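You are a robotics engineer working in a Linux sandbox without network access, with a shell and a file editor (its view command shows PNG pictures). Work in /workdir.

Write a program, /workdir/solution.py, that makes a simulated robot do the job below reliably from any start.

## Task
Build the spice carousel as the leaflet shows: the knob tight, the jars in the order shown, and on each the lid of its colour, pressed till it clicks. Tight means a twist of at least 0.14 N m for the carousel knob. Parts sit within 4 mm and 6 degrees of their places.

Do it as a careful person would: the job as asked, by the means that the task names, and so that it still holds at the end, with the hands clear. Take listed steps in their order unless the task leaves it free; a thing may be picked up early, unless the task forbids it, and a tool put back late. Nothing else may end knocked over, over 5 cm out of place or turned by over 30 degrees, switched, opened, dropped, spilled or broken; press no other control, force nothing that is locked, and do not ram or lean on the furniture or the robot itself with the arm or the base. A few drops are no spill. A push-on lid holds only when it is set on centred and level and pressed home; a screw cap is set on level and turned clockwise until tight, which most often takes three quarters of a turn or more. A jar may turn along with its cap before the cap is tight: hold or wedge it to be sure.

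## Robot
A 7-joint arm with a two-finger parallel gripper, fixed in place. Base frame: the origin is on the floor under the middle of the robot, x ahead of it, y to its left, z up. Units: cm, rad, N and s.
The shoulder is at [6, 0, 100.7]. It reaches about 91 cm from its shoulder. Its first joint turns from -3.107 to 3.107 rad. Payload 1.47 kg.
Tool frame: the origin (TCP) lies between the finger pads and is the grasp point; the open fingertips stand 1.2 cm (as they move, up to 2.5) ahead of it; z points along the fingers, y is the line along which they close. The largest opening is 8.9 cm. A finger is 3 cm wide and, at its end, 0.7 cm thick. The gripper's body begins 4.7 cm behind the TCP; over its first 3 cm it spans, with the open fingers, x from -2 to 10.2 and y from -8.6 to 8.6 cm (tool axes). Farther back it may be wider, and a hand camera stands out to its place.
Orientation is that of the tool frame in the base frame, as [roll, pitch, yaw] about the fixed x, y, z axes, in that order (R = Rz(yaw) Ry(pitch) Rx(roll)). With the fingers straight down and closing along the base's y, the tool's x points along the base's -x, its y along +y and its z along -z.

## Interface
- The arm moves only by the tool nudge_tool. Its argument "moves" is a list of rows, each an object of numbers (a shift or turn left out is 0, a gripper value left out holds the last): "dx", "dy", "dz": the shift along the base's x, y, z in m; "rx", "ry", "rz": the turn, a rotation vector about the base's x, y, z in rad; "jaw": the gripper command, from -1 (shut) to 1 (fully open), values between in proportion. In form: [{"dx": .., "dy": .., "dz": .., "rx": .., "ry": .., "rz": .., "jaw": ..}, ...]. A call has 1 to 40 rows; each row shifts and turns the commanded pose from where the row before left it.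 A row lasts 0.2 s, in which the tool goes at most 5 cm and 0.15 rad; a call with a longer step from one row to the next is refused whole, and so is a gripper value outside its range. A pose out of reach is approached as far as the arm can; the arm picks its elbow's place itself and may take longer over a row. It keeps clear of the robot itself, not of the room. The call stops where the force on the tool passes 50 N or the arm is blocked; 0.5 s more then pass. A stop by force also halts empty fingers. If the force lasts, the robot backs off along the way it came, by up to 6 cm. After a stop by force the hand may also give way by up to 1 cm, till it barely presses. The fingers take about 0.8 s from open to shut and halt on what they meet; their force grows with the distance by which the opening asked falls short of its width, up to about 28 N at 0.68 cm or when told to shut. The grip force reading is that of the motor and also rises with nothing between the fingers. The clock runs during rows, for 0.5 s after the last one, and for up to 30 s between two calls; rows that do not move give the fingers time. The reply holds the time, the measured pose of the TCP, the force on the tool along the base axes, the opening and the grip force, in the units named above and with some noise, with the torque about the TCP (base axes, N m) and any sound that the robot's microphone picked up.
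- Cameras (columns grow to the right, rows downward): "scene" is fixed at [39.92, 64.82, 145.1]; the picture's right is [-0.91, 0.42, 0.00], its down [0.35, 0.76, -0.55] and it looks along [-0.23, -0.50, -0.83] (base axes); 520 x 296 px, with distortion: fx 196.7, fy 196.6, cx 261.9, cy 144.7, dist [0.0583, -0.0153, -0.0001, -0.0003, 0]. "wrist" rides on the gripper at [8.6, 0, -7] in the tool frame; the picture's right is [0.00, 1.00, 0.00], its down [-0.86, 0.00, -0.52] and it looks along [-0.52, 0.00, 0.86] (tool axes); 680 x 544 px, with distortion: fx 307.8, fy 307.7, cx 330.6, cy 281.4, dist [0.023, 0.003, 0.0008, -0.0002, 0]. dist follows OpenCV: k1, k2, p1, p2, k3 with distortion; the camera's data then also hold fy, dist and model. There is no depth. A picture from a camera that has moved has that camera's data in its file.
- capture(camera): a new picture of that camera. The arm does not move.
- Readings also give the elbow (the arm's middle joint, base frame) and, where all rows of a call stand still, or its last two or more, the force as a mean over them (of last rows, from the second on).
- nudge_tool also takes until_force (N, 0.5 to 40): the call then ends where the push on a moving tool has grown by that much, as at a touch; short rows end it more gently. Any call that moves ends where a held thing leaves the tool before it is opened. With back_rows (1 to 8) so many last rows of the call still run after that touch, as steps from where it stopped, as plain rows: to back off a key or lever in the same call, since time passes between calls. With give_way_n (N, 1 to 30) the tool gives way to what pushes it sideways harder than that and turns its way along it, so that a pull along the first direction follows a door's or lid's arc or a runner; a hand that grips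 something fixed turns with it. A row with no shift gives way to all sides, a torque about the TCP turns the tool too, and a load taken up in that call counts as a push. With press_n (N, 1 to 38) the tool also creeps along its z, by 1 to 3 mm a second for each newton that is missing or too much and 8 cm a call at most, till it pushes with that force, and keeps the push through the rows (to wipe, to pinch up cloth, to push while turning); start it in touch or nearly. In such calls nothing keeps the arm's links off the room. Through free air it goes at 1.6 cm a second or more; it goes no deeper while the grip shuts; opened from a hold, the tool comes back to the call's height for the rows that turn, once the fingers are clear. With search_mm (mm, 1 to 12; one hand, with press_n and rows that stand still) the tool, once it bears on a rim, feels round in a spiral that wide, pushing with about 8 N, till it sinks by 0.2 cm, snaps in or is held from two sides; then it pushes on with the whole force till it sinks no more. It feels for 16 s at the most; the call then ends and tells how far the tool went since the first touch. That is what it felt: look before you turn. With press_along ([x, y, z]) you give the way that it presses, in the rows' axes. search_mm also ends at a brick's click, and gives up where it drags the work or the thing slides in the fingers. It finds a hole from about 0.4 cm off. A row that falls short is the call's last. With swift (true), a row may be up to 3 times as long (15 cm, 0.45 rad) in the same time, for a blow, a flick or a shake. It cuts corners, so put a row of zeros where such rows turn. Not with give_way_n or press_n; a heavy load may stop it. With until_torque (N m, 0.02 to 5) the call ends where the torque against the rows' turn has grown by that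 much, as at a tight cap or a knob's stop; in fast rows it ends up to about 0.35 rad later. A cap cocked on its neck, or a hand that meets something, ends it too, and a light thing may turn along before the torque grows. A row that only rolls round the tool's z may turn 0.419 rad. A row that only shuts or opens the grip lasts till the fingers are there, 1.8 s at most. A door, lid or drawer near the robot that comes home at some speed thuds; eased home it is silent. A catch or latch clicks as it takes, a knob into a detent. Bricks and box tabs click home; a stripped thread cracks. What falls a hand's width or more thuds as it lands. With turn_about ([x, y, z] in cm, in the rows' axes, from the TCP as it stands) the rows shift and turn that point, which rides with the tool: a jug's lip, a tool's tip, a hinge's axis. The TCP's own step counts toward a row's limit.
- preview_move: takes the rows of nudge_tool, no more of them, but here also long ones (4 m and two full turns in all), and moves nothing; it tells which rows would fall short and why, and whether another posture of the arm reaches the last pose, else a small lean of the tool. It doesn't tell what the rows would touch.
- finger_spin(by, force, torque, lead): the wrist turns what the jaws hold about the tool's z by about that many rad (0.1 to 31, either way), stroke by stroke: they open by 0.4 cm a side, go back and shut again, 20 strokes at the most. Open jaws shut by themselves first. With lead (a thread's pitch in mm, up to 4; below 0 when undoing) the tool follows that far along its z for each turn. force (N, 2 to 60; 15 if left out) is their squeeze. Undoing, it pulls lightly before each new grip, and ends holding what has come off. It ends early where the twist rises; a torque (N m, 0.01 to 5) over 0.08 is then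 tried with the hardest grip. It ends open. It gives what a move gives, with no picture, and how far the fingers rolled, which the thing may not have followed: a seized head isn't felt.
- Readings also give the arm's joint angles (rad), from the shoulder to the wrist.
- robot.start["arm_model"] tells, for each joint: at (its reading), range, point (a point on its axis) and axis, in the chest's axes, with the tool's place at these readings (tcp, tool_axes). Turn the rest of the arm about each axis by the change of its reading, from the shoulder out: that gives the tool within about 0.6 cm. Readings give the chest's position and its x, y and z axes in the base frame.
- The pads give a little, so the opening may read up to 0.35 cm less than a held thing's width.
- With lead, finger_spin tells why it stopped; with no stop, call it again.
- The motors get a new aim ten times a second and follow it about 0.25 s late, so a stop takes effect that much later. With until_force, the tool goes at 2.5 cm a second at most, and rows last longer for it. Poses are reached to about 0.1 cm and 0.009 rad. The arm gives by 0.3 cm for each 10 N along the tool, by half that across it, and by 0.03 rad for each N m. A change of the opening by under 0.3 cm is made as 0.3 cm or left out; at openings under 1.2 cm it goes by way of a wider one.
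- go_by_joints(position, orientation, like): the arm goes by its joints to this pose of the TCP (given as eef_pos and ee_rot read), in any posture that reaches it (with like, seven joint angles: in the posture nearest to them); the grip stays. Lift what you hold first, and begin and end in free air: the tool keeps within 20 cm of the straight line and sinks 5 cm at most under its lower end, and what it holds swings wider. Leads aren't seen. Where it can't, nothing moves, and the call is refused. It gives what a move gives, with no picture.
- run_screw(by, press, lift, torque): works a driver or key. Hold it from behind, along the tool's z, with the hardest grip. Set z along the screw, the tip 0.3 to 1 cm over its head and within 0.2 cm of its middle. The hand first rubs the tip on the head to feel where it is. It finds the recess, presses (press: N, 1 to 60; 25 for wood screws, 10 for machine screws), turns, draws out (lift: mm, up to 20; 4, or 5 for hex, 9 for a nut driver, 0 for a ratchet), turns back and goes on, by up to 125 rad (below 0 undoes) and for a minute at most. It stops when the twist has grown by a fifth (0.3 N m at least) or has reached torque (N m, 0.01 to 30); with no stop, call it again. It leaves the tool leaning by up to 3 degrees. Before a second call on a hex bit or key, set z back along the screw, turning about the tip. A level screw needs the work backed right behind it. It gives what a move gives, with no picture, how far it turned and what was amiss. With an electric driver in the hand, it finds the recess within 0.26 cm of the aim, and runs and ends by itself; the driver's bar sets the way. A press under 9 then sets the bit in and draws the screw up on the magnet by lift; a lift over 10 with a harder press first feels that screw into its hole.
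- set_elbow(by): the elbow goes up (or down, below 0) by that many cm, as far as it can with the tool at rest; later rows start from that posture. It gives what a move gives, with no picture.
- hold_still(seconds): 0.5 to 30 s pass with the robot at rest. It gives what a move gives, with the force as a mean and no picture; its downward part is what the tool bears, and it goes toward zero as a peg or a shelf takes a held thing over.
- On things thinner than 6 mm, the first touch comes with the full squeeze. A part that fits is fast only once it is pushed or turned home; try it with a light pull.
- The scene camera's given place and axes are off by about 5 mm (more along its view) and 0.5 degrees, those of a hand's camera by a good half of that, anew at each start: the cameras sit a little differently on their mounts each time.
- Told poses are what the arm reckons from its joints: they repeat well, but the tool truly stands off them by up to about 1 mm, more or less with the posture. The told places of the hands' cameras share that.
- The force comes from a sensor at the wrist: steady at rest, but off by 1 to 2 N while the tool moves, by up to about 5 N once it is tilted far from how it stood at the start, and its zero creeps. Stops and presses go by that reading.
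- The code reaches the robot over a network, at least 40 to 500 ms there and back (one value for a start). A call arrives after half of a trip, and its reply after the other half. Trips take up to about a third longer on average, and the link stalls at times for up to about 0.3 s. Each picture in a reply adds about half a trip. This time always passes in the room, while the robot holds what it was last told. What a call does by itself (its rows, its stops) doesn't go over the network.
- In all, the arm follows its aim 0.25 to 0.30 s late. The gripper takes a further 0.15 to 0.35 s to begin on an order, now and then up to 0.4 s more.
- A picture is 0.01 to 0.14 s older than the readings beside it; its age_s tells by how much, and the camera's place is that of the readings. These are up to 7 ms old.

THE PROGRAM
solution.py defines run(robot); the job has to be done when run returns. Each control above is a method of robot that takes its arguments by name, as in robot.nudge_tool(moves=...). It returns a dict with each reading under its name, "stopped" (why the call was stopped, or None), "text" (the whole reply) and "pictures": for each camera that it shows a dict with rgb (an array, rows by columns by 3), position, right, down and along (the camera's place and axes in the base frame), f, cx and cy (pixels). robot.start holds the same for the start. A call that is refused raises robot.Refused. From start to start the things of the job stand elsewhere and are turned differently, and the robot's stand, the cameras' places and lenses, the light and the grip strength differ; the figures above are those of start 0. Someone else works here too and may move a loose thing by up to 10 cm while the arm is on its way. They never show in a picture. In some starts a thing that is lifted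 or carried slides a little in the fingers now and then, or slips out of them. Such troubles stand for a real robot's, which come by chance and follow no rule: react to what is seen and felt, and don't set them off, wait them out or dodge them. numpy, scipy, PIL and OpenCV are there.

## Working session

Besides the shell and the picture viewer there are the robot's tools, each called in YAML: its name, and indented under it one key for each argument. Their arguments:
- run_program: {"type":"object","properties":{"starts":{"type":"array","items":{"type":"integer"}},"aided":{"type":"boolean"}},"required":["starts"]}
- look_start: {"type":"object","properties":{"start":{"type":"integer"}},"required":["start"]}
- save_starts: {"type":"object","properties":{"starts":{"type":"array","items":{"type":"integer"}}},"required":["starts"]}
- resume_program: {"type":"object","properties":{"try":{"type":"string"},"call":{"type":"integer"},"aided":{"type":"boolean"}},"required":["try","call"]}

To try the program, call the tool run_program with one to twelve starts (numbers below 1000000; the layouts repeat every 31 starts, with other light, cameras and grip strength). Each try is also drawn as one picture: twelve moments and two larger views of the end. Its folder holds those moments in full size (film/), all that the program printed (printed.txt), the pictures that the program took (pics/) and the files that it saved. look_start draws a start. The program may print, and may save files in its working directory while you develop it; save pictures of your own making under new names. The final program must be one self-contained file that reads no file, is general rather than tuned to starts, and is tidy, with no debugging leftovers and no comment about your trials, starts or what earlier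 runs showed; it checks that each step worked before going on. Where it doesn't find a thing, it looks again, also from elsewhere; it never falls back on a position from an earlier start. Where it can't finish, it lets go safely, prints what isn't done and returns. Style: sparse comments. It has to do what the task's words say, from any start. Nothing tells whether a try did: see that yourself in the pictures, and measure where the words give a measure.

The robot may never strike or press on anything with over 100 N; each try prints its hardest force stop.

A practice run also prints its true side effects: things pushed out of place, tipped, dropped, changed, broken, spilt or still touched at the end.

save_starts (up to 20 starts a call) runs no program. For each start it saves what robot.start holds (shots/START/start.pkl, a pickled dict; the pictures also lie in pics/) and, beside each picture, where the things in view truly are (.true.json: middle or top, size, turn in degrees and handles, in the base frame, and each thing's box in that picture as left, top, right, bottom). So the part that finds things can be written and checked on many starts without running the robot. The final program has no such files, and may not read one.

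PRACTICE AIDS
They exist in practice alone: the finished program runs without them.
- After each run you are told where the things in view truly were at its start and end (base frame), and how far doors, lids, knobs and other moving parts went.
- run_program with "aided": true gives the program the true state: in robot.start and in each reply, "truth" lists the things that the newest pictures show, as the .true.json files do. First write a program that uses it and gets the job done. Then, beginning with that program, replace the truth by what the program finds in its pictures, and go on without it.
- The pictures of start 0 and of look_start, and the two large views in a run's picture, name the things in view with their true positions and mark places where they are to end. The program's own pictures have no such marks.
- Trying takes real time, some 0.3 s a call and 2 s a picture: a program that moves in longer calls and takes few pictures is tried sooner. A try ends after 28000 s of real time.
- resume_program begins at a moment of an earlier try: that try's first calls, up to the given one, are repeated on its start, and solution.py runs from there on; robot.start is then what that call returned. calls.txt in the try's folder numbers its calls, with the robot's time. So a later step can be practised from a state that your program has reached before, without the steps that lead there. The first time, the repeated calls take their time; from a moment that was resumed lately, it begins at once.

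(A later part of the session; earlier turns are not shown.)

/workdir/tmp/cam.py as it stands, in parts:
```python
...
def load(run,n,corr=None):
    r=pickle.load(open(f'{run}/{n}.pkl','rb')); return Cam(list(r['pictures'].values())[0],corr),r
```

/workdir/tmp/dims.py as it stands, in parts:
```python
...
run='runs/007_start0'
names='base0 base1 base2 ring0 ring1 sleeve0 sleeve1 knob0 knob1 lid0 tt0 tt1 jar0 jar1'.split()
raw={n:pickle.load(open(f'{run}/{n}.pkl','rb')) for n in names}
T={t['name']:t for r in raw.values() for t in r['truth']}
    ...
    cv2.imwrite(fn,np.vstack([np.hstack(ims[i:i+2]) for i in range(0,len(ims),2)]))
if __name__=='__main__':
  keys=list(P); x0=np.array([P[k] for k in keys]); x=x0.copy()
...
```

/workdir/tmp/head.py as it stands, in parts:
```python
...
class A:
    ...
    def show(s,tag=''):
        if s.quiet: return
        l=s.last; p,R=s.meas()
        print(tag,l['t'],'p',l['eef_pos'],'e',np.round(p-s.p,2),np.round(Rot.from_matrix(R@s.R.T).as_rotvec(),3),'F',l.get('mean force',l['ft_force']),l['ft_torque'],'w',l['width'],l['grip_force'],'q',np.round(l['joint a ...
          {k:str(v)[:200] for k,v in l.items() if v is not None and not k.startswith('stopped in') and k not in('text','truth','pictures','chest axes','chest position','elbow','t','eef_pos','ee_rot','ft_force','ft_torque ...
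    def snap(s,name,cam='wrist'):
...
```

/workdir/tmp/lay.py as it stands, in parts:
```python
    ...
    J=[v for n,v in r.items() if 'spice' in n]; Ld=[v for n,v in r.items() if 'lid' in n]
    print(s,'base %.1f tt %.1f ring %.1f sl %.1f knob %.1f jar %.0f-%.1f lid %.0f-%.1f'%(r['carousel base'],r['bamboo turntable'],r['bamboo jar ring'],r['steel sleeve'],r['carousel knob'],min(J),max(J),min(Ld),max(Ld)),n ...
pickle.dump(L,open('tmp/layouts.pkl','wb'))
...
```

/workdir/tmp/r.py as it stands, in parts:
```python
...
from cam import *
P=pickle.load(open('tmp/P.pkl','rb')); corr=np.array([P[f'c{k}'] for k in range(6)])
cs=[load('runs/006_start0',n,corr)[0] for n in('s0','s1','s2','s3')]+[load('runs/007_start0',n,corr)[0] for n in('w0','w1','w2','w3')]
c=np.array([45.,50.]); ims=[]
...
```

View /workdir/tmp/m.png

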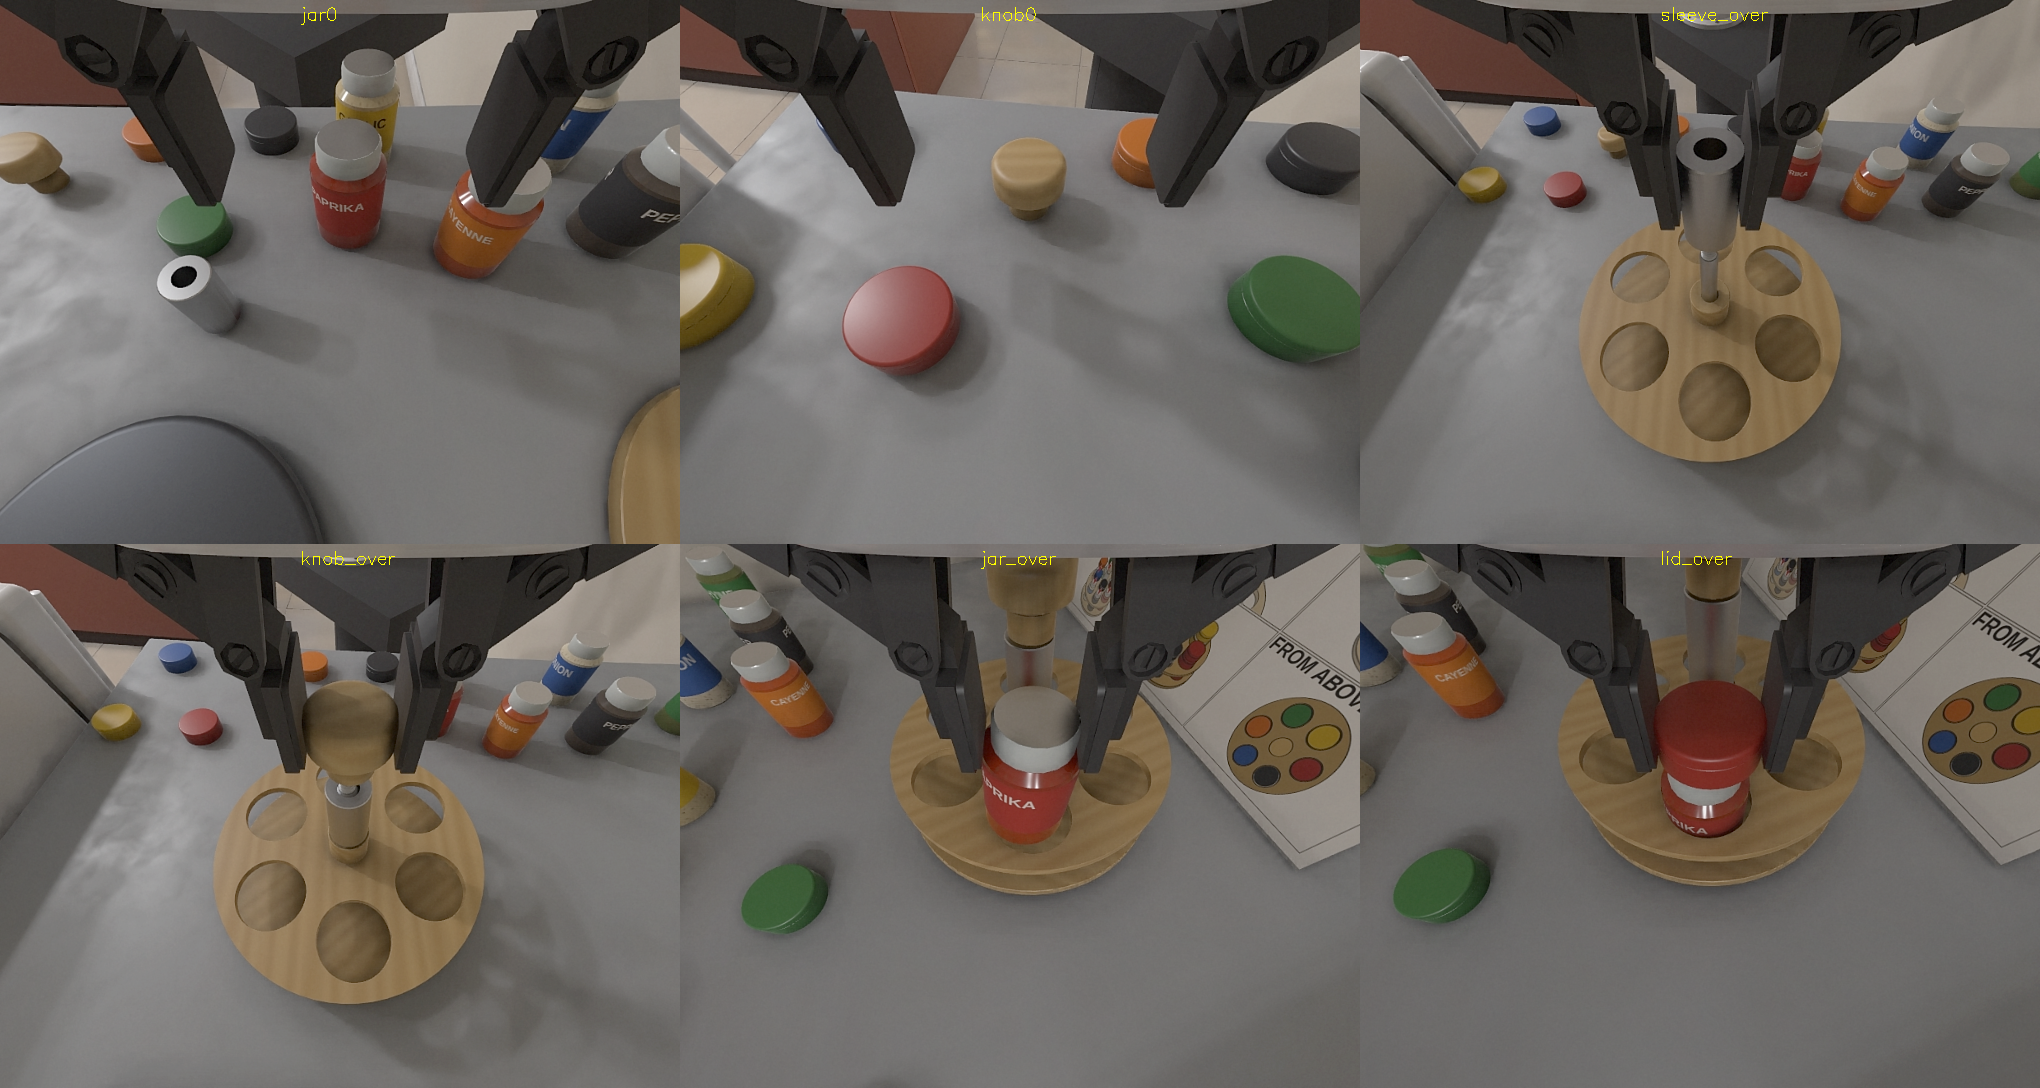

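```bash
mkdir -p /workdir/src; cd /workdir; cat > src/a_model.py <<'E'
"""Builds the spice carousel that the leaflet shows. Lengths are in cm, angles in rad."""
import cv2
import numpy as np
from scipy.optimize import linear_sum_assignment
from scipy.spatial.transform import Rotation

TABLE = 74.0
UP = np.array([0.0, 0.0, 1.0])
SHOULDER = np.array([6.0, 0.0, 100.7])
OPEN = 8.89

# Every part is a body of revolution: (radius, height) corners from its foot up.
PROFILES = {
    'base': [(6.9, 0), (7.0, 0.2), (7.0, 1.5), (6.75, 1.8), (0.5, 1.8), (0.5, 13.5), (0.4, 13.5), (0.4, 14.7)],
    'turntable': [(9.1, 0), (9.1, 0.8), (1.4, 0.8), (1.4, 4.0)],
    'ring': [(9.1, 0), (9.1, 0.6), (1.3, 0.6), (1.3, 3.0)],
    'sleeve': [(1.2, 0), (1.2, 4.6)],
    'knob': [(1.05, 0), (1.05, 1.1), (1.8, 1.7), (1.8, 2.8), (1.45, 3.2)],
    'jar': [(1.95, 0), (2.1, 0.2), (2.1, 5.3), (1.75, 5.8), (1.75, 7.0)],
    'lid': [(2.1, 0), (2.1, 1.55), (1.98, 1.7)],
}
# Circles that show even where they are no part of the outline.
CREASES = {
    'turntable': [(0.57, 4.0), (1.4, 4.0)],
    'ring': [(0.57, 3.0), (1.3, 3.0)],
    'sleeve': [(0.57, 4.6), (1.2, 4.6)],
    'jar': [(1.75, 7.0), (1.75, 5.8)],
}
# The circles by which a part is first picked out from above.
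TOPS = {
    'base': [(6.92, 1.6)],
    'turntable': [(9.1, 0.6)],
    'sleeve': [(0.57, 4.6), (1.2, 4.6)],
    'knob': [(1.8, 2.3)],
    'jar': [(1.75, 7.0)],
    'lid': [(2.08, 1.5)],
}
HOLE_RADIUS, HOLE_CIRCLE = 2.25, 5.9
# Height of each part's foot in the finished carousel.
SEATS = {'base': 0.0, 'turntable': 1.8, 'ring': 5.8, 'sleeve': 8.8, 'knob': 13.5, 'jar': 2.6, 'lid': 8.4}
POST_TOP = 14.7
COLOURS = {
    'red': (165, 45, 45), 'orange': (205, 100, 40), 'yellow': (190, 150, 35),
    'green': (50, 110, 55), 'blue': (45, 75, 150), 'black': (48, 48, 50),
}
SHEET_WIDTH, SHEET_HEIGHT, SHEET_LEAN = 42.0, 29.7, 0.455


class Trouble(Exception):
    """A step went wrong in a way that a fresh look and another attempt may mend."""


def turn(axis, angle):
    return Rotation.from_rotvec(np.multiply.outer(angle, np.asarray(axis, float))).as_matrix()


def flat(angle):
    return np.stack([np.cos(angle), np.sin(angle), np.zeros_like(angle)], -1)


def wrap(angle):
    return (angle + np.pi) % (2 * np.pi) - np.pi


def norm(v):
    return np.linalg.norm(v, axis=-1)


def apart(a, b):
    return norm((a - b)[..., :2])


def azimuth(p):
    return np.arctan2(p[..., 1] - SHOULDER[1], p[..., 0] - SHOULDER[0])


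def steps(half, step):
    count = int(round(half / step))
    return np.arange(-count, count + 1) * step


def grid(*axes):
    return np.stack(np.meshgrid(*axes, indexing='ij'), -1).reshape(-1, len(axes))


class Part:
    def __init__(self, kind, foot, axes=None, colour=None):
        self.kind, self.colour = kind, colour
        self.foot = np.array(foot, float)
        self.axes = np.eye(3) if axes is None else axes
        self.profile = np.array(PROFILES[kind], float)
        self.radius, self.height = self.profile.max(0)

    @property
    def name(self):
        return f'{self.colour} {self.kind}' if self.colour else self.kind

    def at(self, foot, axes=None):
        return Part(self.kind, foot, self.axes if axes is None else axes, self.colour)

    def local(self, points):
        return (points - self.foot) @ self.axes

    def holes(self):
        return self.foot + HOLE_CIRCLE * flat(np.arange(6) * np.pi / 3) @ self.axes.T

    def drums(self):
        """The part as a stack of cylinders (radius, bottom, top)."""
        return [(min(a[0], b[0]), a[1], b[1]) for a, b in zip(self.profile, self.profile[1:]) if b[1] > a[1]]

    def hides(self, points, eye):
        start = self.local(points)
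        ray = self.local(eye) - start
        rise = np.where(np.abs(ray[:, 2]) < 1e-6, 1e-6, ray[:, 2])
        nearest = -(start[:, :2] * ray[:, :2]).sum(1) / np.maximum((ray[:, :2] ** 2).sum(1), 1e-9)
        hidden = np.zeros(len(points), bool)
        for radius, bottom, top in self.drums():
            ends = np.sort([(bottom + 0.03 - start[:, 2]) / rise, (top - 0.03 - start[:, 2]) / rise], 0).clip(0, 1)
            closest = start + ray * nearest.clip(*ends)[:, None]
            hidden |= (ends[1] > ends[0]) & (norm(closest[:, :2]) < radius - 0.04)
        return hidden

    def outline(self, eye):
        """Points and directions, in the part's own frame, of the edges that face the eye."""
        eye = self.local(eye)
        chain = np.vstack([[0, 0], self.profile, [0, self.height]])
        runs = np.diff(chain, axis=0)
        normals = np.c_[runs[:, 1], -runs[:, 0]]
        points, directions = [], []

        def circle(radius, height, centre=0, between=None):
            angles = np.linspace(0, 2 * np.pi, int(24 + 12 * radius), endpoint=False)
            if between is not None:
                sight = np.c_[flat(angles) @ eye - radius, np.full(len(angles), eye[2] - height)]
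                angles = angles[(sight @ between[0] > 0) != (sight @ between[1] > 0)]
            points.append(centre + radius * flat(angles) + height * UP)
            directions.append(flat(angles + np.pi / 2))

        creases = CREASES.get(self.kind, [])
        for radius, height in creases:
            circle(radius, height)
        if self.kind == 'ring':
            for angle in np.arange(6) * np.pi / 3:
                circle(HOLE_RADIUS, self.profile[1, 1], HOLE_CIRCLE * flat(angle))
        for i, (radius, height) in enumerate(self.profile):
            if (radius, height) not in creases and runs[i + 1] @ normals[i] < 0:
                circle(radius, height, between=normals[i:i + 2])
            run, normal = runs[i + 1], normals[i + 1]
            if run[1] < 0.3:
                continue
            cosine = (radius - normal[1] / normal[0] * (eye[2] - height)) / max(norm(eye[:2]), 1e-6)
            if abs(cosine) < 0.9:
                for side in (-1, 1):
                    outward = flat(np.arctan2(eye[1], eye[0]) + side * np.arccos(cosine))
                    line = run[0] * outward + run[1] * UP
                    shares = np.linspace(0.15, 0.85, min(int(1 + 2 * norm(line)), 10))
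                    points.append(radius * outward + height * UP + shares[:, None] * line)
                    directions.append(np.tile(line / norm(line), (len(shares), 1)))
        return np.vstack(points), np.vstack(directions)


def fingertip(width):
    """How far the fingertips stand ahead of the TCP at this opening."""
    return np.sqrt(5.5 ** 2 - (3.547 - (OPEN - width) / 2) ** 2) - 3.004


def hand_boxes(width):
    """Fingers and gripper body as (x, y, z) ranges in the tool frame."""
    tip, half = fingertip(width), width / 2
    finger = [((half, half + 0.8), (tip - 1.7, tip)),
              ((half, half + 1.35), (tip - 4.4, tip - 1.7)),
              ((0.6 * half, half + 2.5), (tip - 5.4, tip - 4.4)),
              ((0.4 * half, half + 3.5), (tip - 6.1, tip - 5.4)),
              ((0, min(half + 4.6, 8.6)), (-8.0, tip - 6.1))]
    boxes = [((-1.5, 1.5), (side * y[0], side * y[1]), z) for side in (-1, 1) for y, z in finger]
    return boxes + [((-2.1, 2.1), (-5.2, 5.2), (-8.3, -4.7))]
E
cat > src/b_see.py <<'E'


def edge_field(image, softness):
    """Per pixel, the doubled direction of its edge as a complex number, of size near 1 on a clear edge."""
    smooth = cv2.GaussianBlur(image, (0, 0), 0.8)
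    gx, gy = (cv2.Sobel(smooth, cv2.CV_32F, *order, scale=0.125) for order in ((1, 0), (0, 1)))
    power = (gx * gx + gy * gy).sum(2) + softness ** 2
    return np.dstack([(gx * gx - gy * gy).sum(2) / power, 2 * (gx * gy).sum(2) / power])


def sample(image, pixels):
    spots = pixels.astype(np.float32).reshape(-1, 2)
    padded = np.vstack([spots, np.zeros((-len(spots) % 1024, 2), np.float32)]).reshape(-1, 1024, 2)
    if not len(padded):
        return np.zeros(pixels.shape[:-1] + image.shape[2:], np.float32)
    values = cv2.remap(image, padded, None, cv2.INTER_LINEAR)
    return values.reshape(-1, *image.shape[2:])[:len(spots)].reshape(pixels.shape[:-1] + image.shape[2:])


class View:
    """One picture, with the means to compare parts against it."""

    def __init__(self, picture, mount=np.zeros(6), hand=None):
        rgb = picture['rgb'].astype(np.float32)
        self.image = rgb / np.median(rgb)
        self.smooth = cv2.GaussianBlur(self.image, (0, 0), 0.7)
        grain = np.median(norm(np.diff(self.smooth, axis=0)))
        self.softness = max(0.012, 1.5 * grain)
        self.field = edge_field(self.image, self.softness)
        self.focal = np.array([picture['f'], picture.get('fy', picture['f'])])
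        self.centre = np.array([picture['cx'], picture['cy']])
        self.distortion = picture.get('dist', np.zeros(5))
        left, _, right = np.linalg.svd([picture['right'], picture['down'], picture['along']])
        self.told = np.array(picture['position'], float), left @ right
        self.remount(mount)
        self.clear = np.zeros(rgb.shape[:2], np.float32)
        self.clear[4:-4, 4:-4] = 1
        if hand is not None:
            position, axes, width = hand
            for box in hand_boxes(width):
                corners = self.project(position + grid(*box) @ axes.T).clip(-3000, 3000)
                hull = cv2.convexHull(corners.astype(np.int32))
                cv2.fillConvexPoly(self.clear, hull, 0)
                cv2.polylines(self.clear, [hull], True, 0, 14)

    def remount(self, mount):
        """Applies a correction of the camera's seat: a shift and a turn in its own axes."""
        position, axes = self.told
        self.eye = position + mount[:3] @ axes
        self.axes = Rotation.from_rotvec(mount[3:]).as_matrix() @ axes

    def project(self, points):
        seen = (points - self.eye) @ self.axes.T
        depth = np.maximum(seen[..., 2], 0.3)
        x, y = seen[..., 0] / depth, seen[..., 1] / depth
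        k1, k2, p1, p2, k3 = self.distortion
        r = np.minimum(x * x + y * y, 3)
        gain = 1 + r * (k1 + r * (k2 + r * k3))
        bent = [x * gain + 2 * p1 * x * y + p2 * (r + 2 * x * x), y * gain + p1 * (r + 2 * y * y) + 2 * p2 * x * y]
        return np.stack(bent, -1) * self.focal + self.centre

    def shows(self, points, others=()):
        shown = (sample(self.clear, self.project(points)) > 0.9) & ((points - self.eye) @ self.axes[2] > 1)
        for other in others:
            shown &= ~other.hides(points, self.eye)
        return shown

    def across(self, points, directions):
        """Pixels of edge points, and the unit normals of the edge there."""
        pixels = self.project(points)
        along = self.project(points + 0.05 * directions) - pixels
        return pixels, along[..., ::-1] * [1, -1] / np.maximum(norm(along), 1e-9)[..., None]

    def agreement(self, points, directions):
        pixels, normal = self.across(points, directions)
        field = sample(self.field, pixels)
        nx, ny = normal[..., 0], normal[..., 1]
        return field[..., 0] * (nx * nx - ny * ny) + field[..., 1] * 2 * nx * ny

    def edges(self, part, others=()):
        """The visible share of the part's outline, in the part's frame."""
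        points, directions = part.outline(self.eye)
        others = [part] + [other for other in others if other.name != part.name]
        shown = self.shows(part.foot + points @ part.axes.T, others)
        return points[shown], directions[shown]

    def nearest_edges(self, points, directions, reach):
        pixels, normal = self.across(points, directions)
        offsets = steps(reach + 1.5, 0.5)
        line = pixels[:, None] + offsets[:, None] * normal[:, None]
        aside = (normal[:, ::-1] * [1, -1])[:, None]
        values = sum(sample(self.smooth, line + shift * aside) for shift in (-1.2, 0, 1.2)) / 3
        slope, offsets = norm(values[:, 4:] - values[:, :-4]) / 2, offsets[2:-2]
        inner = slope[:, 1:-1]
        peaks = (inner >= slope[:, :-2]) & (inner > slope[:, 2:]) & (inner > self.softness)
        merit = peaks * np.sqrt(inner) * np.exp(-0.5 * (offsets[1:-1] / reach) ** 2)
        rows, best = np.arange(len(slope)), merit.argmax(1) + 1
        low, mid, high = (slope[rows, best + k] for k in (-1, 0, 1))
        offset = offsets[best] + 0.25 * (high - low) / np.maximum(2 * mid - low - high, 1e-6)
        return peaks.any(1), pixels + offset[:, None] * normal, normal

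    def on_plane(self, points):
        """The picture laid on a grid of points: colours, edge field and where it is valid."""
        pixels = self.project(points)
        image = sample(self.image, pixels)
        valid = cv2.erode(sample(self.clear, pixels) * ((points - self.eye) @ self.axes[2] > 1), np.ones((5, 5)))
        valid = valid.astype(np.float32)
        return image, edge_field(image, self.softness) * valid[..., None], valid


def match(views, part, others=()):
    """How well the part's outline lies on edges (1 at best), and how many of its points are in view."""
    scores = []
    for view in views:
        points, directions = view.edges(part, others)
        scores.append(view.agreement(part.foot + points @ part.axes.T, directions @ part.axes.T))
    scores = np.concatenate(scores)
    return scores.sum() / max(len(scores), 1), len(scores)


def best_pose(views, part, feet, axes, others=()):
    """Of many poses near the part's own, the index of the one whose outline fits best."""
    total = np.zeros(len(feet))
    for view in views:
        points, directions = view.edges(part, others)
        points, directions = (rows[::1 + len(rows) // 150] @ np.swapaxes(axes, -1, -2) for rows in (points, directions))
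        total += view.agreement(feet[:, None] + points, directions).sum(-1)
    return total.argmax()


def fit(views, build, spread, others=(), reaches=(4, 2.5, 1.5), start=None):
    """Finds the numbers x, of about the given spread, at which the outlines of the parts build(x) lie on edges."""
    spread = np.asarray(spread, float)
    x = np.zeros(len(spread)) if start is None else np.array(start, float)
    for reach in reaches:
        parts, found = build(x), []
        for view in views:
            outlines = [view.edges(part, list(others) + parts) for part in parts]
            owner = np.repeat(np.arange(len(parts)), [len(points) for points, _ in outlines])
            points = np.vstack([points for points, _ in outlines])
            placed = np.vstack([part.foot + p @ part.axes.T for part, (p, _) in zip(parts, outlines)])
            directions = np.vstack([d @ part.axes.T for part, (_, d) in zip(parts, outlines)])
            good, pixels, normals = view.nearest_edges(placed, directions, reach)
            found.append((view, owner[good], points[good], pixels[good], normals[good]))

        def misses(y):
            posed = build(y)
            feet, axes = np.array([p.foot for p in posed]), np.array([p.axes for p in posed])
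            return np.concatenate([
                ((view.project(feet[own] + np.einsum('nij,nj->ni', axes[own], points)) - pixels) * normals).sum(1)
                for view, own, points, pixels, normals in found])

        miss = misses(x)
        slopes = np.stack([(misses(x + 0.01 * nudge) - miss) / 0.01 for nudge in np.diag(spread)], 1)
        step = np.zeros(len(x))
        for _ in range(8):
            weighted = slopes.T / (1 + ((miss + slopes @ step) / (0.3 * reach)) ** 2)
            step = -np.linalg.solve(weighted @ slopes + np.eye(len(x)), weighted @ miss + x / spread)
        x = x + step * spread
    build(x)
    return x


def plane_grid(middle, half, step, first=(1, 0, 0), second=(0, 1, 0)):
    along = steps(half, step)
    return middle + along[None, :, None] * np.array(first) + along[:, None, None] * np.array(second)


def circle_map(views, plane, circles):
    """For each point of the grid, how clearly the views show these circles (radius, height) about it."""
    step = norm(plane[0, 1] - plane[0, 0])
    total = weight = 0
    for height in {height for _, height in circles}:
        laid = [view.on_plane(plane + height * UP) for view in views]
        field, valid = sum(layer[1] for layer in laid), sum(layer[2] for layer in laid)
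        for radius in [radius for radius, level in circles if level == height]:
            x, y = np.meshgrid(*[steps(radius + 3 * step, step)] * 2)
            band = np.exp(-0.5 * ((np.hypot(x, y) - radius) / (0.7 * step)) ** 2)
            band, angle = band / band.sum(), 2 * np.arctan2(y, x)
            for channel, wave in enumerate((np.cos(angle), np.sin(angle))):
                total = total + cv2.filter2D(field[..., channel], -1, band * wave, borderType=cv2.BORDER_CONSTANT)
            weight = weight + cv2.filter2D(valid, -1, band, borderType=cv2.BORDER_CONSTANT)
    return total / (weight + 0.4 * len(circles))


def peaks(scores, plane, count, spacing):
    scores, found = scores.copy(), []
    for _ in range(count):
        index = np.unravel_index(scores.argmax(), scores.shape)
        found.append(plane[index])
        scores[norm(plane - plane[index]) < spacing] = -1
    return found
E
cat > tmp/t1.py <<'E'
import pickle,sys,time
exec(open('src/a_model.py').read()+open('src/b_see.py').read())
def getview(run,n,mount=np.zeros(6)):
    r=pickle.load(open(f'{run}/{n}.pkl','rb')); s=r['state']
    v=View(r['pictures']['wrist'],mount,(np.array(s['eef_pos']),Rotation.from_euler('xyz',s['ee_rot']).as_matrix(),s['width'])); v.truth=r.get('truth',[]); v.state=s
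    return v
def kindof(n):
    for k in ('base','turntable','ring','sleeve','knob','lid','jar'):
        if n.endswith(k): return k
def trueparts(T):
    P=[]
    for t in T:
        k=kindof(t['name'])
        if not k: continue
        p=Part(k,t['centre'],colour=t['name'].split()[0] if k in('jar','lid') else None); p.foot[2]-=p.height/2
        if abs(p.foot[2]-74)<0.15:p.foot[2]=74
        if k=='ring': p.axes=turn(UP,np.radians([v for kk,v in t.items() if 'turn' in kk or 'yaw' in kk][0]))
        P.append(p)
    return P
def show(v,parts,z=2):
    im=(np.clip(v.image*0.45,0,1)**0.8*255).astype(np.uint8)[...,::-1].copy()
    e=cv2.morphologyEx(v.clear,cv2.MORPH_GRADIENT,np.ones((2,2)))>0; im[e]=(255,128,0)
    im=cv2.resize(im,None,fx=z,fy=z,interpolation=cv2.INTER_CUBIC)
    for p in parts:
        pts,_=v.edges(p,parts)
        for u in v.project(p.foot+pts@p.axes.T): cv2.circle(im,tuple(np.round(((u+0.5)*z-0.5)*8).astype(int)),6,(0,255,0),-1,cv2.LINE_AA,3)
    return im[::-1,::-1]
if __name__=='__main__':
    m=np.array([0.157,-0.1,-0.07,-0.003,-0.001,0.0027]); P=pickle.load(open('tmp/P.pkl','rb')); m=np.array([P[f'c{k}'] for k in range(6)])
    ims=[]
    for run,n in (('007','jar0'),('007','knob0'),('009','sleeve_over'),('012','jar_over')):
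        v=getview(f'runs/{run}_start0',n,m); ims.append(show(v,trueparts(v.truth))[0:800,180:1180])
    cv2.imwrite('tmp/m.png',np.vstack([np.hstack(ims[i:i+2]) for i in range(0,len(ims),2)]))
    print(v.truth[0])
E
python tmp/t1.py
```

```text
{'name': 'bamboo turntable', 'centre': [46.9, 48.6, 77.8], 'size': [18.2, 18.2, 4.0], 'yaw': 2.0, 'tilt': 0, 'foot_top_z': [75.8, 79.8]}
```

View /workdir/tmp/m.png

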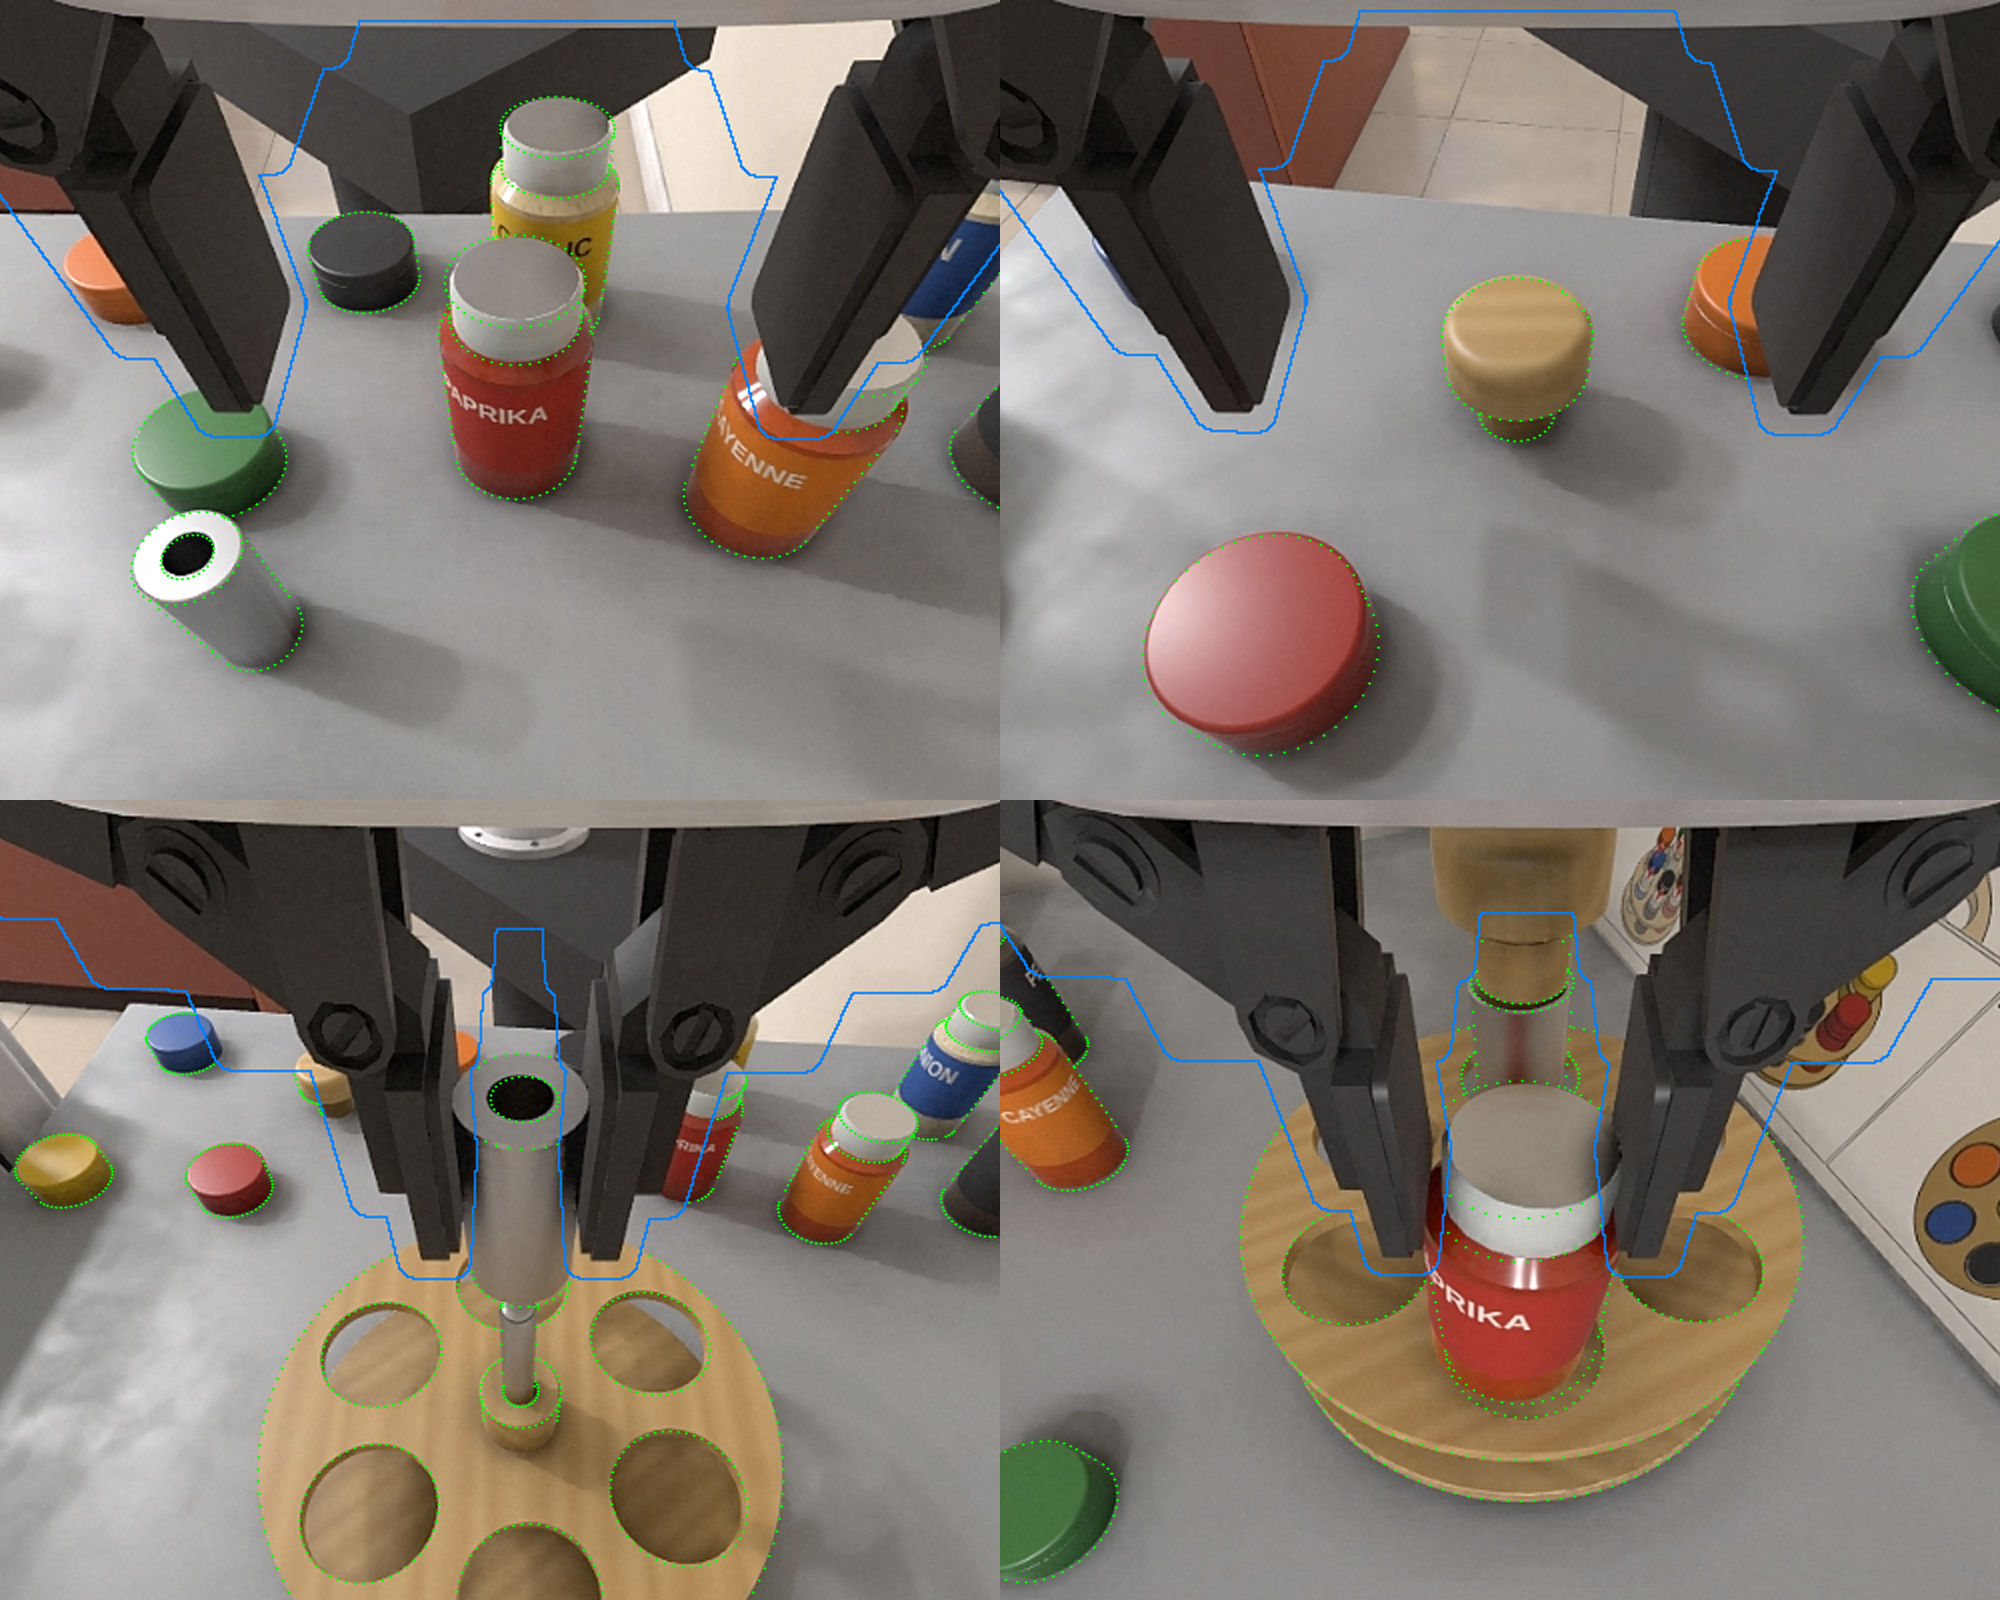

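```bash
cd /workdir; sed -i 's/cv2.polylines(self.clear, \[hull\], True, 0, 14)/cv2.polylines(self.clear, [hull], True, 0, 8)/' src/b_see.py; cat > tmp/t2.py <<'E'
exec(open('tmp/t1.py').read().split("if __name__")[0])
names='base0 base1 base2 ring0 ring1 sleeve0 sleeve1 knob0 knob1 lid0 tt0 tt1 jar0 jar1'.split()
V=[getview('runs/007_start0',n) for n in names]
T={t['name']:t for v in V for t in v.truth}; P=trueparts(T.values())
def build(x):
    for v in V: v.remount(x[:6])
    return [p.at(p.foot+[*x[7+2*i:9+2*i],0],turn(UP,x[6])@p.axes if p.kind=='ring' else None) for i,p in enumerate(P)]
t=time.time(); x=fit(V,build,[.3]*3+[.006]*3+[.02]+[.1]*2*len(P),reaches=(6,4,2.5,1.5)); print(time.time()-t,x[:7].round(4),np.abs(x[7:]).max(),x[7:].reshape(-1,2).mean(0))
Q=build(x); G={}
for v in V:
    for p in Q:
        pts,d=v.edges(p,Q)
        if len(pts)==0 or norm(p.foot-v.eye)>32: continue
        W=p.foot+pts@p.axes.T; ok,e,n=v.nearest_edges(W,d@p.axes.T,3)
        rad=pts*[1,1,0]; r=norm(rad); rad=rad/r[:,None]
        if p.kind=='ring':
            H=p.local(p.holes()); k=norm(pts[:,None,:2]-H[None,:,:2]).argmin(1); inh=(r>3)&(r<8.5); rad[inh]=((pts-H[k])*[1,1,0])[inh]/2.25; r[inh]=2.25
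        u=v.project(W); miss=((e-u)*n).sum(1); jr=((v.project(W+0.1*rad@p.axes.T)-u)*n).sum(1)/0.1; jz=((v.project(W+0.1*UP)-u)*n).sum(1)/0.1
        for i in np.where(ok)[0]:
            side=abs(d[i,2])>0.1
            G.setdefault((p.kind,'side' if side else 'rim',round(r[i],1 if side else 2),0 if side else round(pts[i,2],2)),[]).append((jr[i],jz[i],miss[i]))
for k in sorted(G):
    A=np.array(G[k])
    if len(A)<25: continue
    s=np.zeros(2)
    for _ in range(10):
        w=1/(1+((A[:,2]-A[:,:2]@s)/0.5)**2); s=np.linalg.solve((A[:,:2].T*w)@A[:,:2]+np.eye(2)*300,(A[:,:2].T*w)@A[:,2])
    print(*k,len(A),'dr,dz',s.round(3),'mad',np.median(np.abs(A[:,2])).round(2),np.median(np.abs(A[:,2]-A[:,:2]@s)).round(2))
E
python tmp/t2.py
```

```text
2.2260220050811768 [ 0.0351  0.0587  0.0181  0.0022 -0.0019  0.0053  0.0042] 0.18960019306789508 [-0.05706554 -0.01510621]
base rim 0.4 14.7 43 dr,dz [-0.056 -0.053] mad 1.92 0.56
base rim 6.75 1.8 53 dr,dz [ 0.007 -0.034] mad 0.49 0.28
base rim 7.0 0.2 104 dr,dz [-0.01  -0.036] mad 0.47 0.45
base rim 7.0 1.5 329 dr,dz [-0.034  0.054] mad 0.41 0.31
base side 0.5 0 80 dr,dz [-0.002  0.   ] mad 0.23 0.22
jar rim 1.75 5.8 199 dr,dz [-0.041  0.004] mad 0.73 0.37
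jar rim 1.75 7.0 269 dr,dz [-0.104 -0.017] mad 1.66 0.77
jar rim 1.95 0.0 107 dr,dz [0.015 0.054] mad 0.58 0.32
jar rim 2.1 0.2 213 dr,dz [-0.012 -0.049] mad 0.48 0.4
jar rim 2.1 5.3 63 dr,dz [0.018 0.014] mad 0.46 0.44
jar side 1.8 0 34 dr,dz [-0.04   0.027] mad 0.72 0.37
jar side 2.1 0 241 dr,dz [ 0.023 -0.   ] mad 0.47 0.35
knob rim 1.05 0.0 65 dr,dz [0.025 0.004] mad 0.35 0.23
knob rim 1.45 3.2 39 dr,dz [0.068 0.026] mad 1.2 0.39
knob rim 1.8 1.7 54 dr,dz [-0.01   0.004] mad 0.16 0.19
knob rim 1.8 2.8 26 dr,dz [0.001 0.043] mad 0.54 0.42
lid rim 1.98 1.7 289 dr,dz [ 0.022 -0.004] mad 0.27 0.22
lid rim 2.1 0.0 533 dr,dz [-0.006  0.024] mad 0.41 0.3
lid rim 2.1 1.55 253 dr,dz [-0.01   0.021] mad 0.38 0.37
lid side 2.1 0 181 dr,dz [-0.024  0.   ] mad 0.56 0.47
ring rim 0.57 3.0 60 dr,dz [-0.006  0.012] mad 0.17 0.13
ring rim 1.3 3.0 78 dr,dz [-0.033  0.006] mad 0.61 0.26
ring rim 2.25 0.6 648 dr,dz [-0.011  0.003] mad 0.17 0.13
ring rim 9.1 0.6 265 dr,dz [-0.022  0.013] mad 0.27 0.13
sleeve rim 0.57 4.6 216 dr,dz [-0.005  0.012] mad 0.21 0.2
sleeve rim 1.2 0.0 115 dr,dz [-0.011 -0.02 ] mad 0.45 0.44
sleeve rim 1.2 4.6 258 dr,dz [-0.013 -0.032] mad 0.58 0.55
sleeve side 1.2 0 144 dr,dz [-0.015  0.   ] mad 0.41 0.35
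turntable rim 0.57 4.0 60 dr,dz [-0.006  0.018] mad 0.26 0.19
turntable rim 1.4 4.0 80 dr,dz [ 0.007 -0.045] mad 0.56 0.27
turntable rim 9.1 0.0 118 dr,dz [-0.015 -0.007] mad 0.51 0.39
turntable rim 9.1 0.8 200 dr,dz [ 0.    -0.011] mad 0.19 0.17
turntable side 1.4 0 28 dr,dz [0.006 0.   ] mad 0.28 0.29
```

```bash
cd /workdir; python - <<'E'
s=open('src/a_model.py').read()
s=s.replace("(0.4, 13.5), (0.4, 14.7)]","(0.38, 13.5), (0.38, 14.7)]")
s=s.replace("(1.8, 2.8), (1.45, 3.2)]","(1.8, 2.85), (1.55, 3.2)]")
s=s.replace("(1.75, 5.8), (1.75, 7.0)],\n    'lid': [(2.1, 0), (2.1, 1.55), (1.98, 1.7)]","(1.7, 5.8), (1.66, 7.0)],\n    'lid': [(2.1, 0), (2.1, 1.55), (2.0, 1.7)]")
s=s.replace("'jar': [(1.75, 7.0), (1.75, 5.8)]","'jar': [(1.66, 7.0), (1.7, 5.8)]").replace("'jar': [(1.75, 7.0)]","'jar': [(1.66, 7.0)]")
open('src/a_model.py','w').write(s)
E
cat > tmp/t3.py <<'E'
exec(open('tmp/t1.py').read().split("if __name__")[0])
L=pickle.load(open('tmp/layouts.pkl','rb'))
plane=plane_grid(np.array([45,25,TABLE]),70,0.45)
for s in range(34):
    r=pickle.load(open(f'shots/{s}/start.pkl','rb'))
    V=[View(r['pictures']['scene']),View(r['pictures']['wrist'],hand=(np.array(r['eef_pos']),Rotation.from_euler('xyz',r['ee_rot']).as_matrix(),r['width']))]
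    out=[]
    for kind,names in (('turntable',('bamboo turntable','bamboo jar ring')),('base',('carousel base',))):
        m=circle_map(V,plane,TOPS[kind])
        for p in peaks(m,plane,len(names)+1,10):
            sc=m[norm(plane-p)<1e-6][0]; d=min(norm(p[:2]-L[s%31][n]) for n in names)
            out.append(f'{sc:.2f}'+('*' if d<2 else ' '))
        out.append('|')
    print(s,*out,end='\n' if s%2 else '    ')
E
python tmp/t3.py
```

```text
0 0.69* 0.60* 0.55  | 0.59* 0.39  |    1 0.72* 0.64  0.63* | 0.65* 0.43  |
2 0.73* 0.72* 0.49  | 0.66* 0.38  |    3 0.73* 0.62* 0.54  | 0.63* 0.36  |
4 0.77* 0.67* 0.46  | 0.54* 0.43  |    5 0.70* 0.66* 0.56  | 0.65* 0.36  |
6 0.62* 0.57  0.54* | 0.63* 0.40  |    7 0.41  0.37* 0.32* | 0.36  0.33  |
8 0.67* 0.62* 0.57  | 0.66* 0.37  |    9 0.68* 0.66* 0.57  | 0.63* 0.37  |
10 0.67* 0.64* 0.46  | 0.61* 0.36  |    11 0.74* 0.59* 0.52  | 0.64* 0.41  |
12 0.76* 0.67* 0.49  | 0.63* 0.39  |    13 0.66* 0.66* 0.46  | 0.63* 0.36  |
14 0.79* 0.73* 0.51  | 0.54* 0.42  |    15 0.72* 0.65  0.50  | 0.68* 0.43  |
16 0.70* 0.61  0.59* | 0.57* 0.42  |    17 0.64* 0.52  0.51* | 0.53* 0.37  |
18 0.63* 0.60* 0.36  | 0.42* 0.35  |    19 0.73* 0.73* 0.62  | 0.67* 0.49  |
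20 0.56* 0.55* 0.43  | 0.56  0.43  |    21 0.66* 0.66* 0.33  | 0.49  0.36  |
22 0.70* 0.68* 0.57  | 0.69* 0.39  |    23 0.47* 0.43* 0.33  | 0.42  0.34  |
24 0.75* 0.74* 0.55  | 0.66* 0.41  |    25 0.69* 0.68* 0.60  | 0.68* 0.40  |
26 0.69* 0.62  0.59* | 0.64* 0.40  |    27 0.66* 0.56* 0.41  | 0.60* 0.37  |
28 0.66* 0.63* 0.38  | 0.59* 0.38  |    29 0.70* 0.64* 0.52  | 0.66* 0.40  |
30 0.70* 0.60* 0.48  | 0.66* 0.39  |    31 0.69* 0.67* 0.51  | 0.59* 0.39  |
32 0.71* 0.61* 0.59  | 0.62* 0.43  |    33 0.70* 0.56* 0.44  | 0.54* 0.43  |
```

```bash
cd /workdir; cat > src/c_find.py <<'E'


def tint(rgb):
    """Colour without brightness, as two opponent numbers."""
    r, g, b = np.moveaxis(np.log(rgb + 0.15 * np.mean(rgb, -1, keepdims=True) + 1e-6), -1, 0)
    return np.stack([r - g, (r + g) / 2 - b], -1)


def colour_costs(rgb):
    """How unlike each of the six colours this one is; the grey of the table is (1, 1, 1)."""
    seen, known = tint(np.asarray(rgb)), tint(np.array(list(COLOURS.values()), float))
    seen, known = (t / (norm(t)[..., None] + 0.25) for t in (seen, known))
    return norm(seen[..., None, :] - known)


def find_discs(views):
    """The middle between the two bamboo discs, and how sure the less clear one is."""
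    plane = plane_grid(np.array([45.0, 20.0, TABLE]), 75, 0.45)
    warmth = seen = 0
    for view in views:
        image, _, valid = view.on_plane(plane)
        warmth = warmth + valid * (tint(image)[..., 1] - np.median(tint(view.image)[..., 1]) > 0.25)
        seen = seen + valid
    warmth = cv2.blur(warmth / (seen + 0.1), (27, 27))
    scores = circle_map(views, plane, TOPS['turntable']) * np.minimum(2.5 * warmth, 1)
    discs = np.array(peaks(scores, plane, 2, 17))
    sure = np.array([scores[apart(plane, disc) < 0.1].max() for disc in discs])
    return (discs.mean(0) if sure[1] > 0.2 else discs[0]), sure


class Table:
    """The free area of the table top: a wall on its left, a low cabinet on its right, the leaflet behind."""

    def __init__(self, views, middle):
        step, best = 0.2, -1
        plane = plane_grid(middle, 70, step)
        laid = [view.on_plane(plane) for view in views]
        weight = sum(layer[2] for layer in laid)[..., None] + 0.3
        field = sum(layer[1] for layer in laid) / weight
        light = sum(layer[0] * layer[2][..., None] for layer in laid).min(2) / weight[..., 0]
        offsets = steps(70, step)
        for angle in azimuth(middle) + steps(0.75, 0.01):
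            along = self.turned(field, angle) @ [np.cos(2 * angle), np.sin(2 * angle)]
            strength = sum(np.sort(line)[-1] for line in self.lines(along, offsets))
            if strength > best:
                best, self.angle = strength, angle
        along = self.turned(field, self.angle) @ [np.cos(2 * self.angle), np.sin(2 * self.angle)]
        self.origin, self.axes = middle, turn(UP, self.angle)
        left, right, front, _ = self.lines(along, offsets)
        self.left, self.right, self.front = (offsets[line.argmax()] for line in (left, right, front))

        light = np.log(self.turned(light.astype(np.float32), self.angle) + 0.1)
        light = cv2.blur(light, (3, 1))
        rise = np.clip(np.roll(light, -3, 1) - np.roll(light, 3, 1), 0, 0.3) * along.clip(0)
        rise = cv2.blur(cv2.dilate(rise, np.ones((1, 5))), (3, int(SHEET_WIDTH / step)))
        rise[:, offsets < self.front + 25] = rise[(offsets > self.left) | (offsets < self.right)] = 0
        row, column = np.unravel_index(rise.argmax(), rise.shape)
        self.back, self.sheet = offsets[column], offsets[row]

    @staticmethod
    def turned(image, angle):
        middle = (len(image) - 1) / 2
        return cv2.warpAffine(image, cv2.getRotationMatrix2D((middle, middle), np.degrees(angle), 1), image.shape[:2])

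    @staticmethod
    def lines(along, offsets):
        lengthwise = -along[:, np.abs(offsets + 5) < 22].mean(1)
        crosswise = along[np.abs(offsets) < 25].mean(0)
        return (lengthwise * (offsets > 15), lengthwise * (offsets < -15),
                crosswise * (offsets < -8) * (offsets > -50), crosswise * (offsets > 0))

    def local(self, points):
        return (points - self.origin) @ self.axes

    def room(self, points):
        """How far inside the free area these points lie."""
        ahead, aside, _ = np.moveaxis(self.local(points), -1, 0)
        sheet = np.maximum(self.back - ahead, np.abs(aside - self.sheet) - SHEET_WIDTH / 2)
        return np.min([self.left - aside, aside - self.right, ahead - self.front, self.back + 18 - ahead, sheet], 0)

    def clearance(self, points):
        ahead, aside, height = np.moveaxis(self.local(points), -1, 0)
        sheet = np.max([(self.back - ahead) * np.cos(SHEET_LEAN) + height * np.sin(SHEET_LEAN),
                        np.abs(aside - self.sheet) - SHEET_WIDTH / 2,
                        height - SHEET_HEIGHT * np.cos(SHEET_LEAN)], 0)
        cabinet = np.maximum(aside - self.right + 1.5, height - 12)
        return np.min([self.left - aside, cabinet, sheet - 0.6], 0)

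    def sheet_plane(self, step):
        upward = self.axes @ [np.sin(SHEET_LEAN), 0, np.cos(SHEET_LEAN)]
        middle = self.origin + self.axes @ [self.back, self.sheet, 0] + upward * SHEET_HEIGHT / 2
        return plane_grid(middle, SHEET_WIDTH / 2 + 1, step, -self.axes[:, 1], upward)
E
cat > tmp/t4.py <<'E'
exec(open('tmp/t1.py').read().split("if __name__")[0]); exec(open('src/c_find.py').read())
L=pickle.load(open('tmp/layouts.pkl','rb'))
if len(sys.argv)>1:
  for s in range(34):
    r=pickle.load(open(f'shots/{s}/start.pkl','rb'))
    V=[View(r['pictures']['scene']),View(r['pictures']['wrist'],hand=(np.array(r['eef_pos']),Rotation.from_euler('xyz',r['ee_rot']).as_matrix(),r['width']))]
    m,sure=find_discs(V); print(s,norm(m[:2]-(L[s%31]['bamboo turntable']+L[s%31]['bamboo jar ring'])/2).round(1),sure.round(2),end=' | ')
ims=[]
for s in (0,1,3,7,10,20):
    V=[getview(f'runs/006_start{s}',n) for n in ('s0','s1','s2','s3')]
    t=time.time(); m,sure=find_discs(V); T=Table(V,m); print(s,round(time.time()-t,1),np.degrees(T.angle).round(1),np.round([T.left-T.right,T.back-T.front,T.left,T.front,T.left-T.sheet],1))
    pl=T.sheet_plane(0.07)
    ims.append(np.vstack([(np.clip(v.on_plane(pl)[0]*0.45,0,1)*255).astype(np.uint8)[::-1,:,::-1][300:560] for v in V[:3]]))
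cv2.imwrite('tmp/m.png',np.vstack([np.hstack(ims[i:i+3]) for i in range(0,len(ims),3)]))
E
python tmp/t4.py 1
```

```text
0 0.5 [0.69 0.6 ] | 1 0.6 [0.72 0.63] | 2 0.3 [0.73 0.72] | 3 0.6 [0.73 0.61] | 4 0.4 [0.77 0.63] | 5 0.3 [0.7  0.67] | 6 0.3 [0.62 0.54] | 7 22.9 [0.37 0.12] | 8 0.5 [0.67 0.62] | 9 0.6 [0.68 0.66] | 10 0.1 [0.66 0.64] | 11 0.4 [0.74 0.59] | 12 0.2 [0.76 0.67] | 13 0.5 [0.66 0.66] | 14 0.2 [0.79 0.73] | 15 19.6 [0.71 0.37] | 16 0.3 [0.69 0.6 ] | 17 1.2 [0.64 0.51] | 18 0.3 [0.63 0.6 ] | 19 0.4 [0.73 0.73] | 20 1.9 [0.57 0.54] | 21 0.7 [0.66 0.66] | 22 0.6 [0.69 0.67] | 23 0.4 [0.47 0.43] | 24 0.2 [0.75 0.74] | 25 0.5 [0.69 0.68] | 26 0.9 [0.68 0.59] | 27 0.7 [0.66 0.56] | 28 0.4 [0.66 0.63] | 29 0.4 [0.7  0.64] | 30 0.5 [0.7 0.6] | 31 0.6 [0.69 0.68] | 32 0.3 [0.72 0.61] | 33 0.5 [0.7  0.56] | 0 1.0 44.5 [ 75.2  48.   40.  -33.6  36. ]
1 1.0 44.5 [ 88.2  48.4  39.8 -34.8  37.4]
3 1.0 -0.5 [ 76.4  45.4  35.2 -32.2  41.2]
7 1.1 -0.5 [ 75.   46.8  35.4 -33.2  38. ]
10 1.0 0.2 [ 75.8  48.2  37.4 -33.4  37.6]
20 1.0 0.1 [ 90.2  48.2  38.  -34.6  34.4]
```

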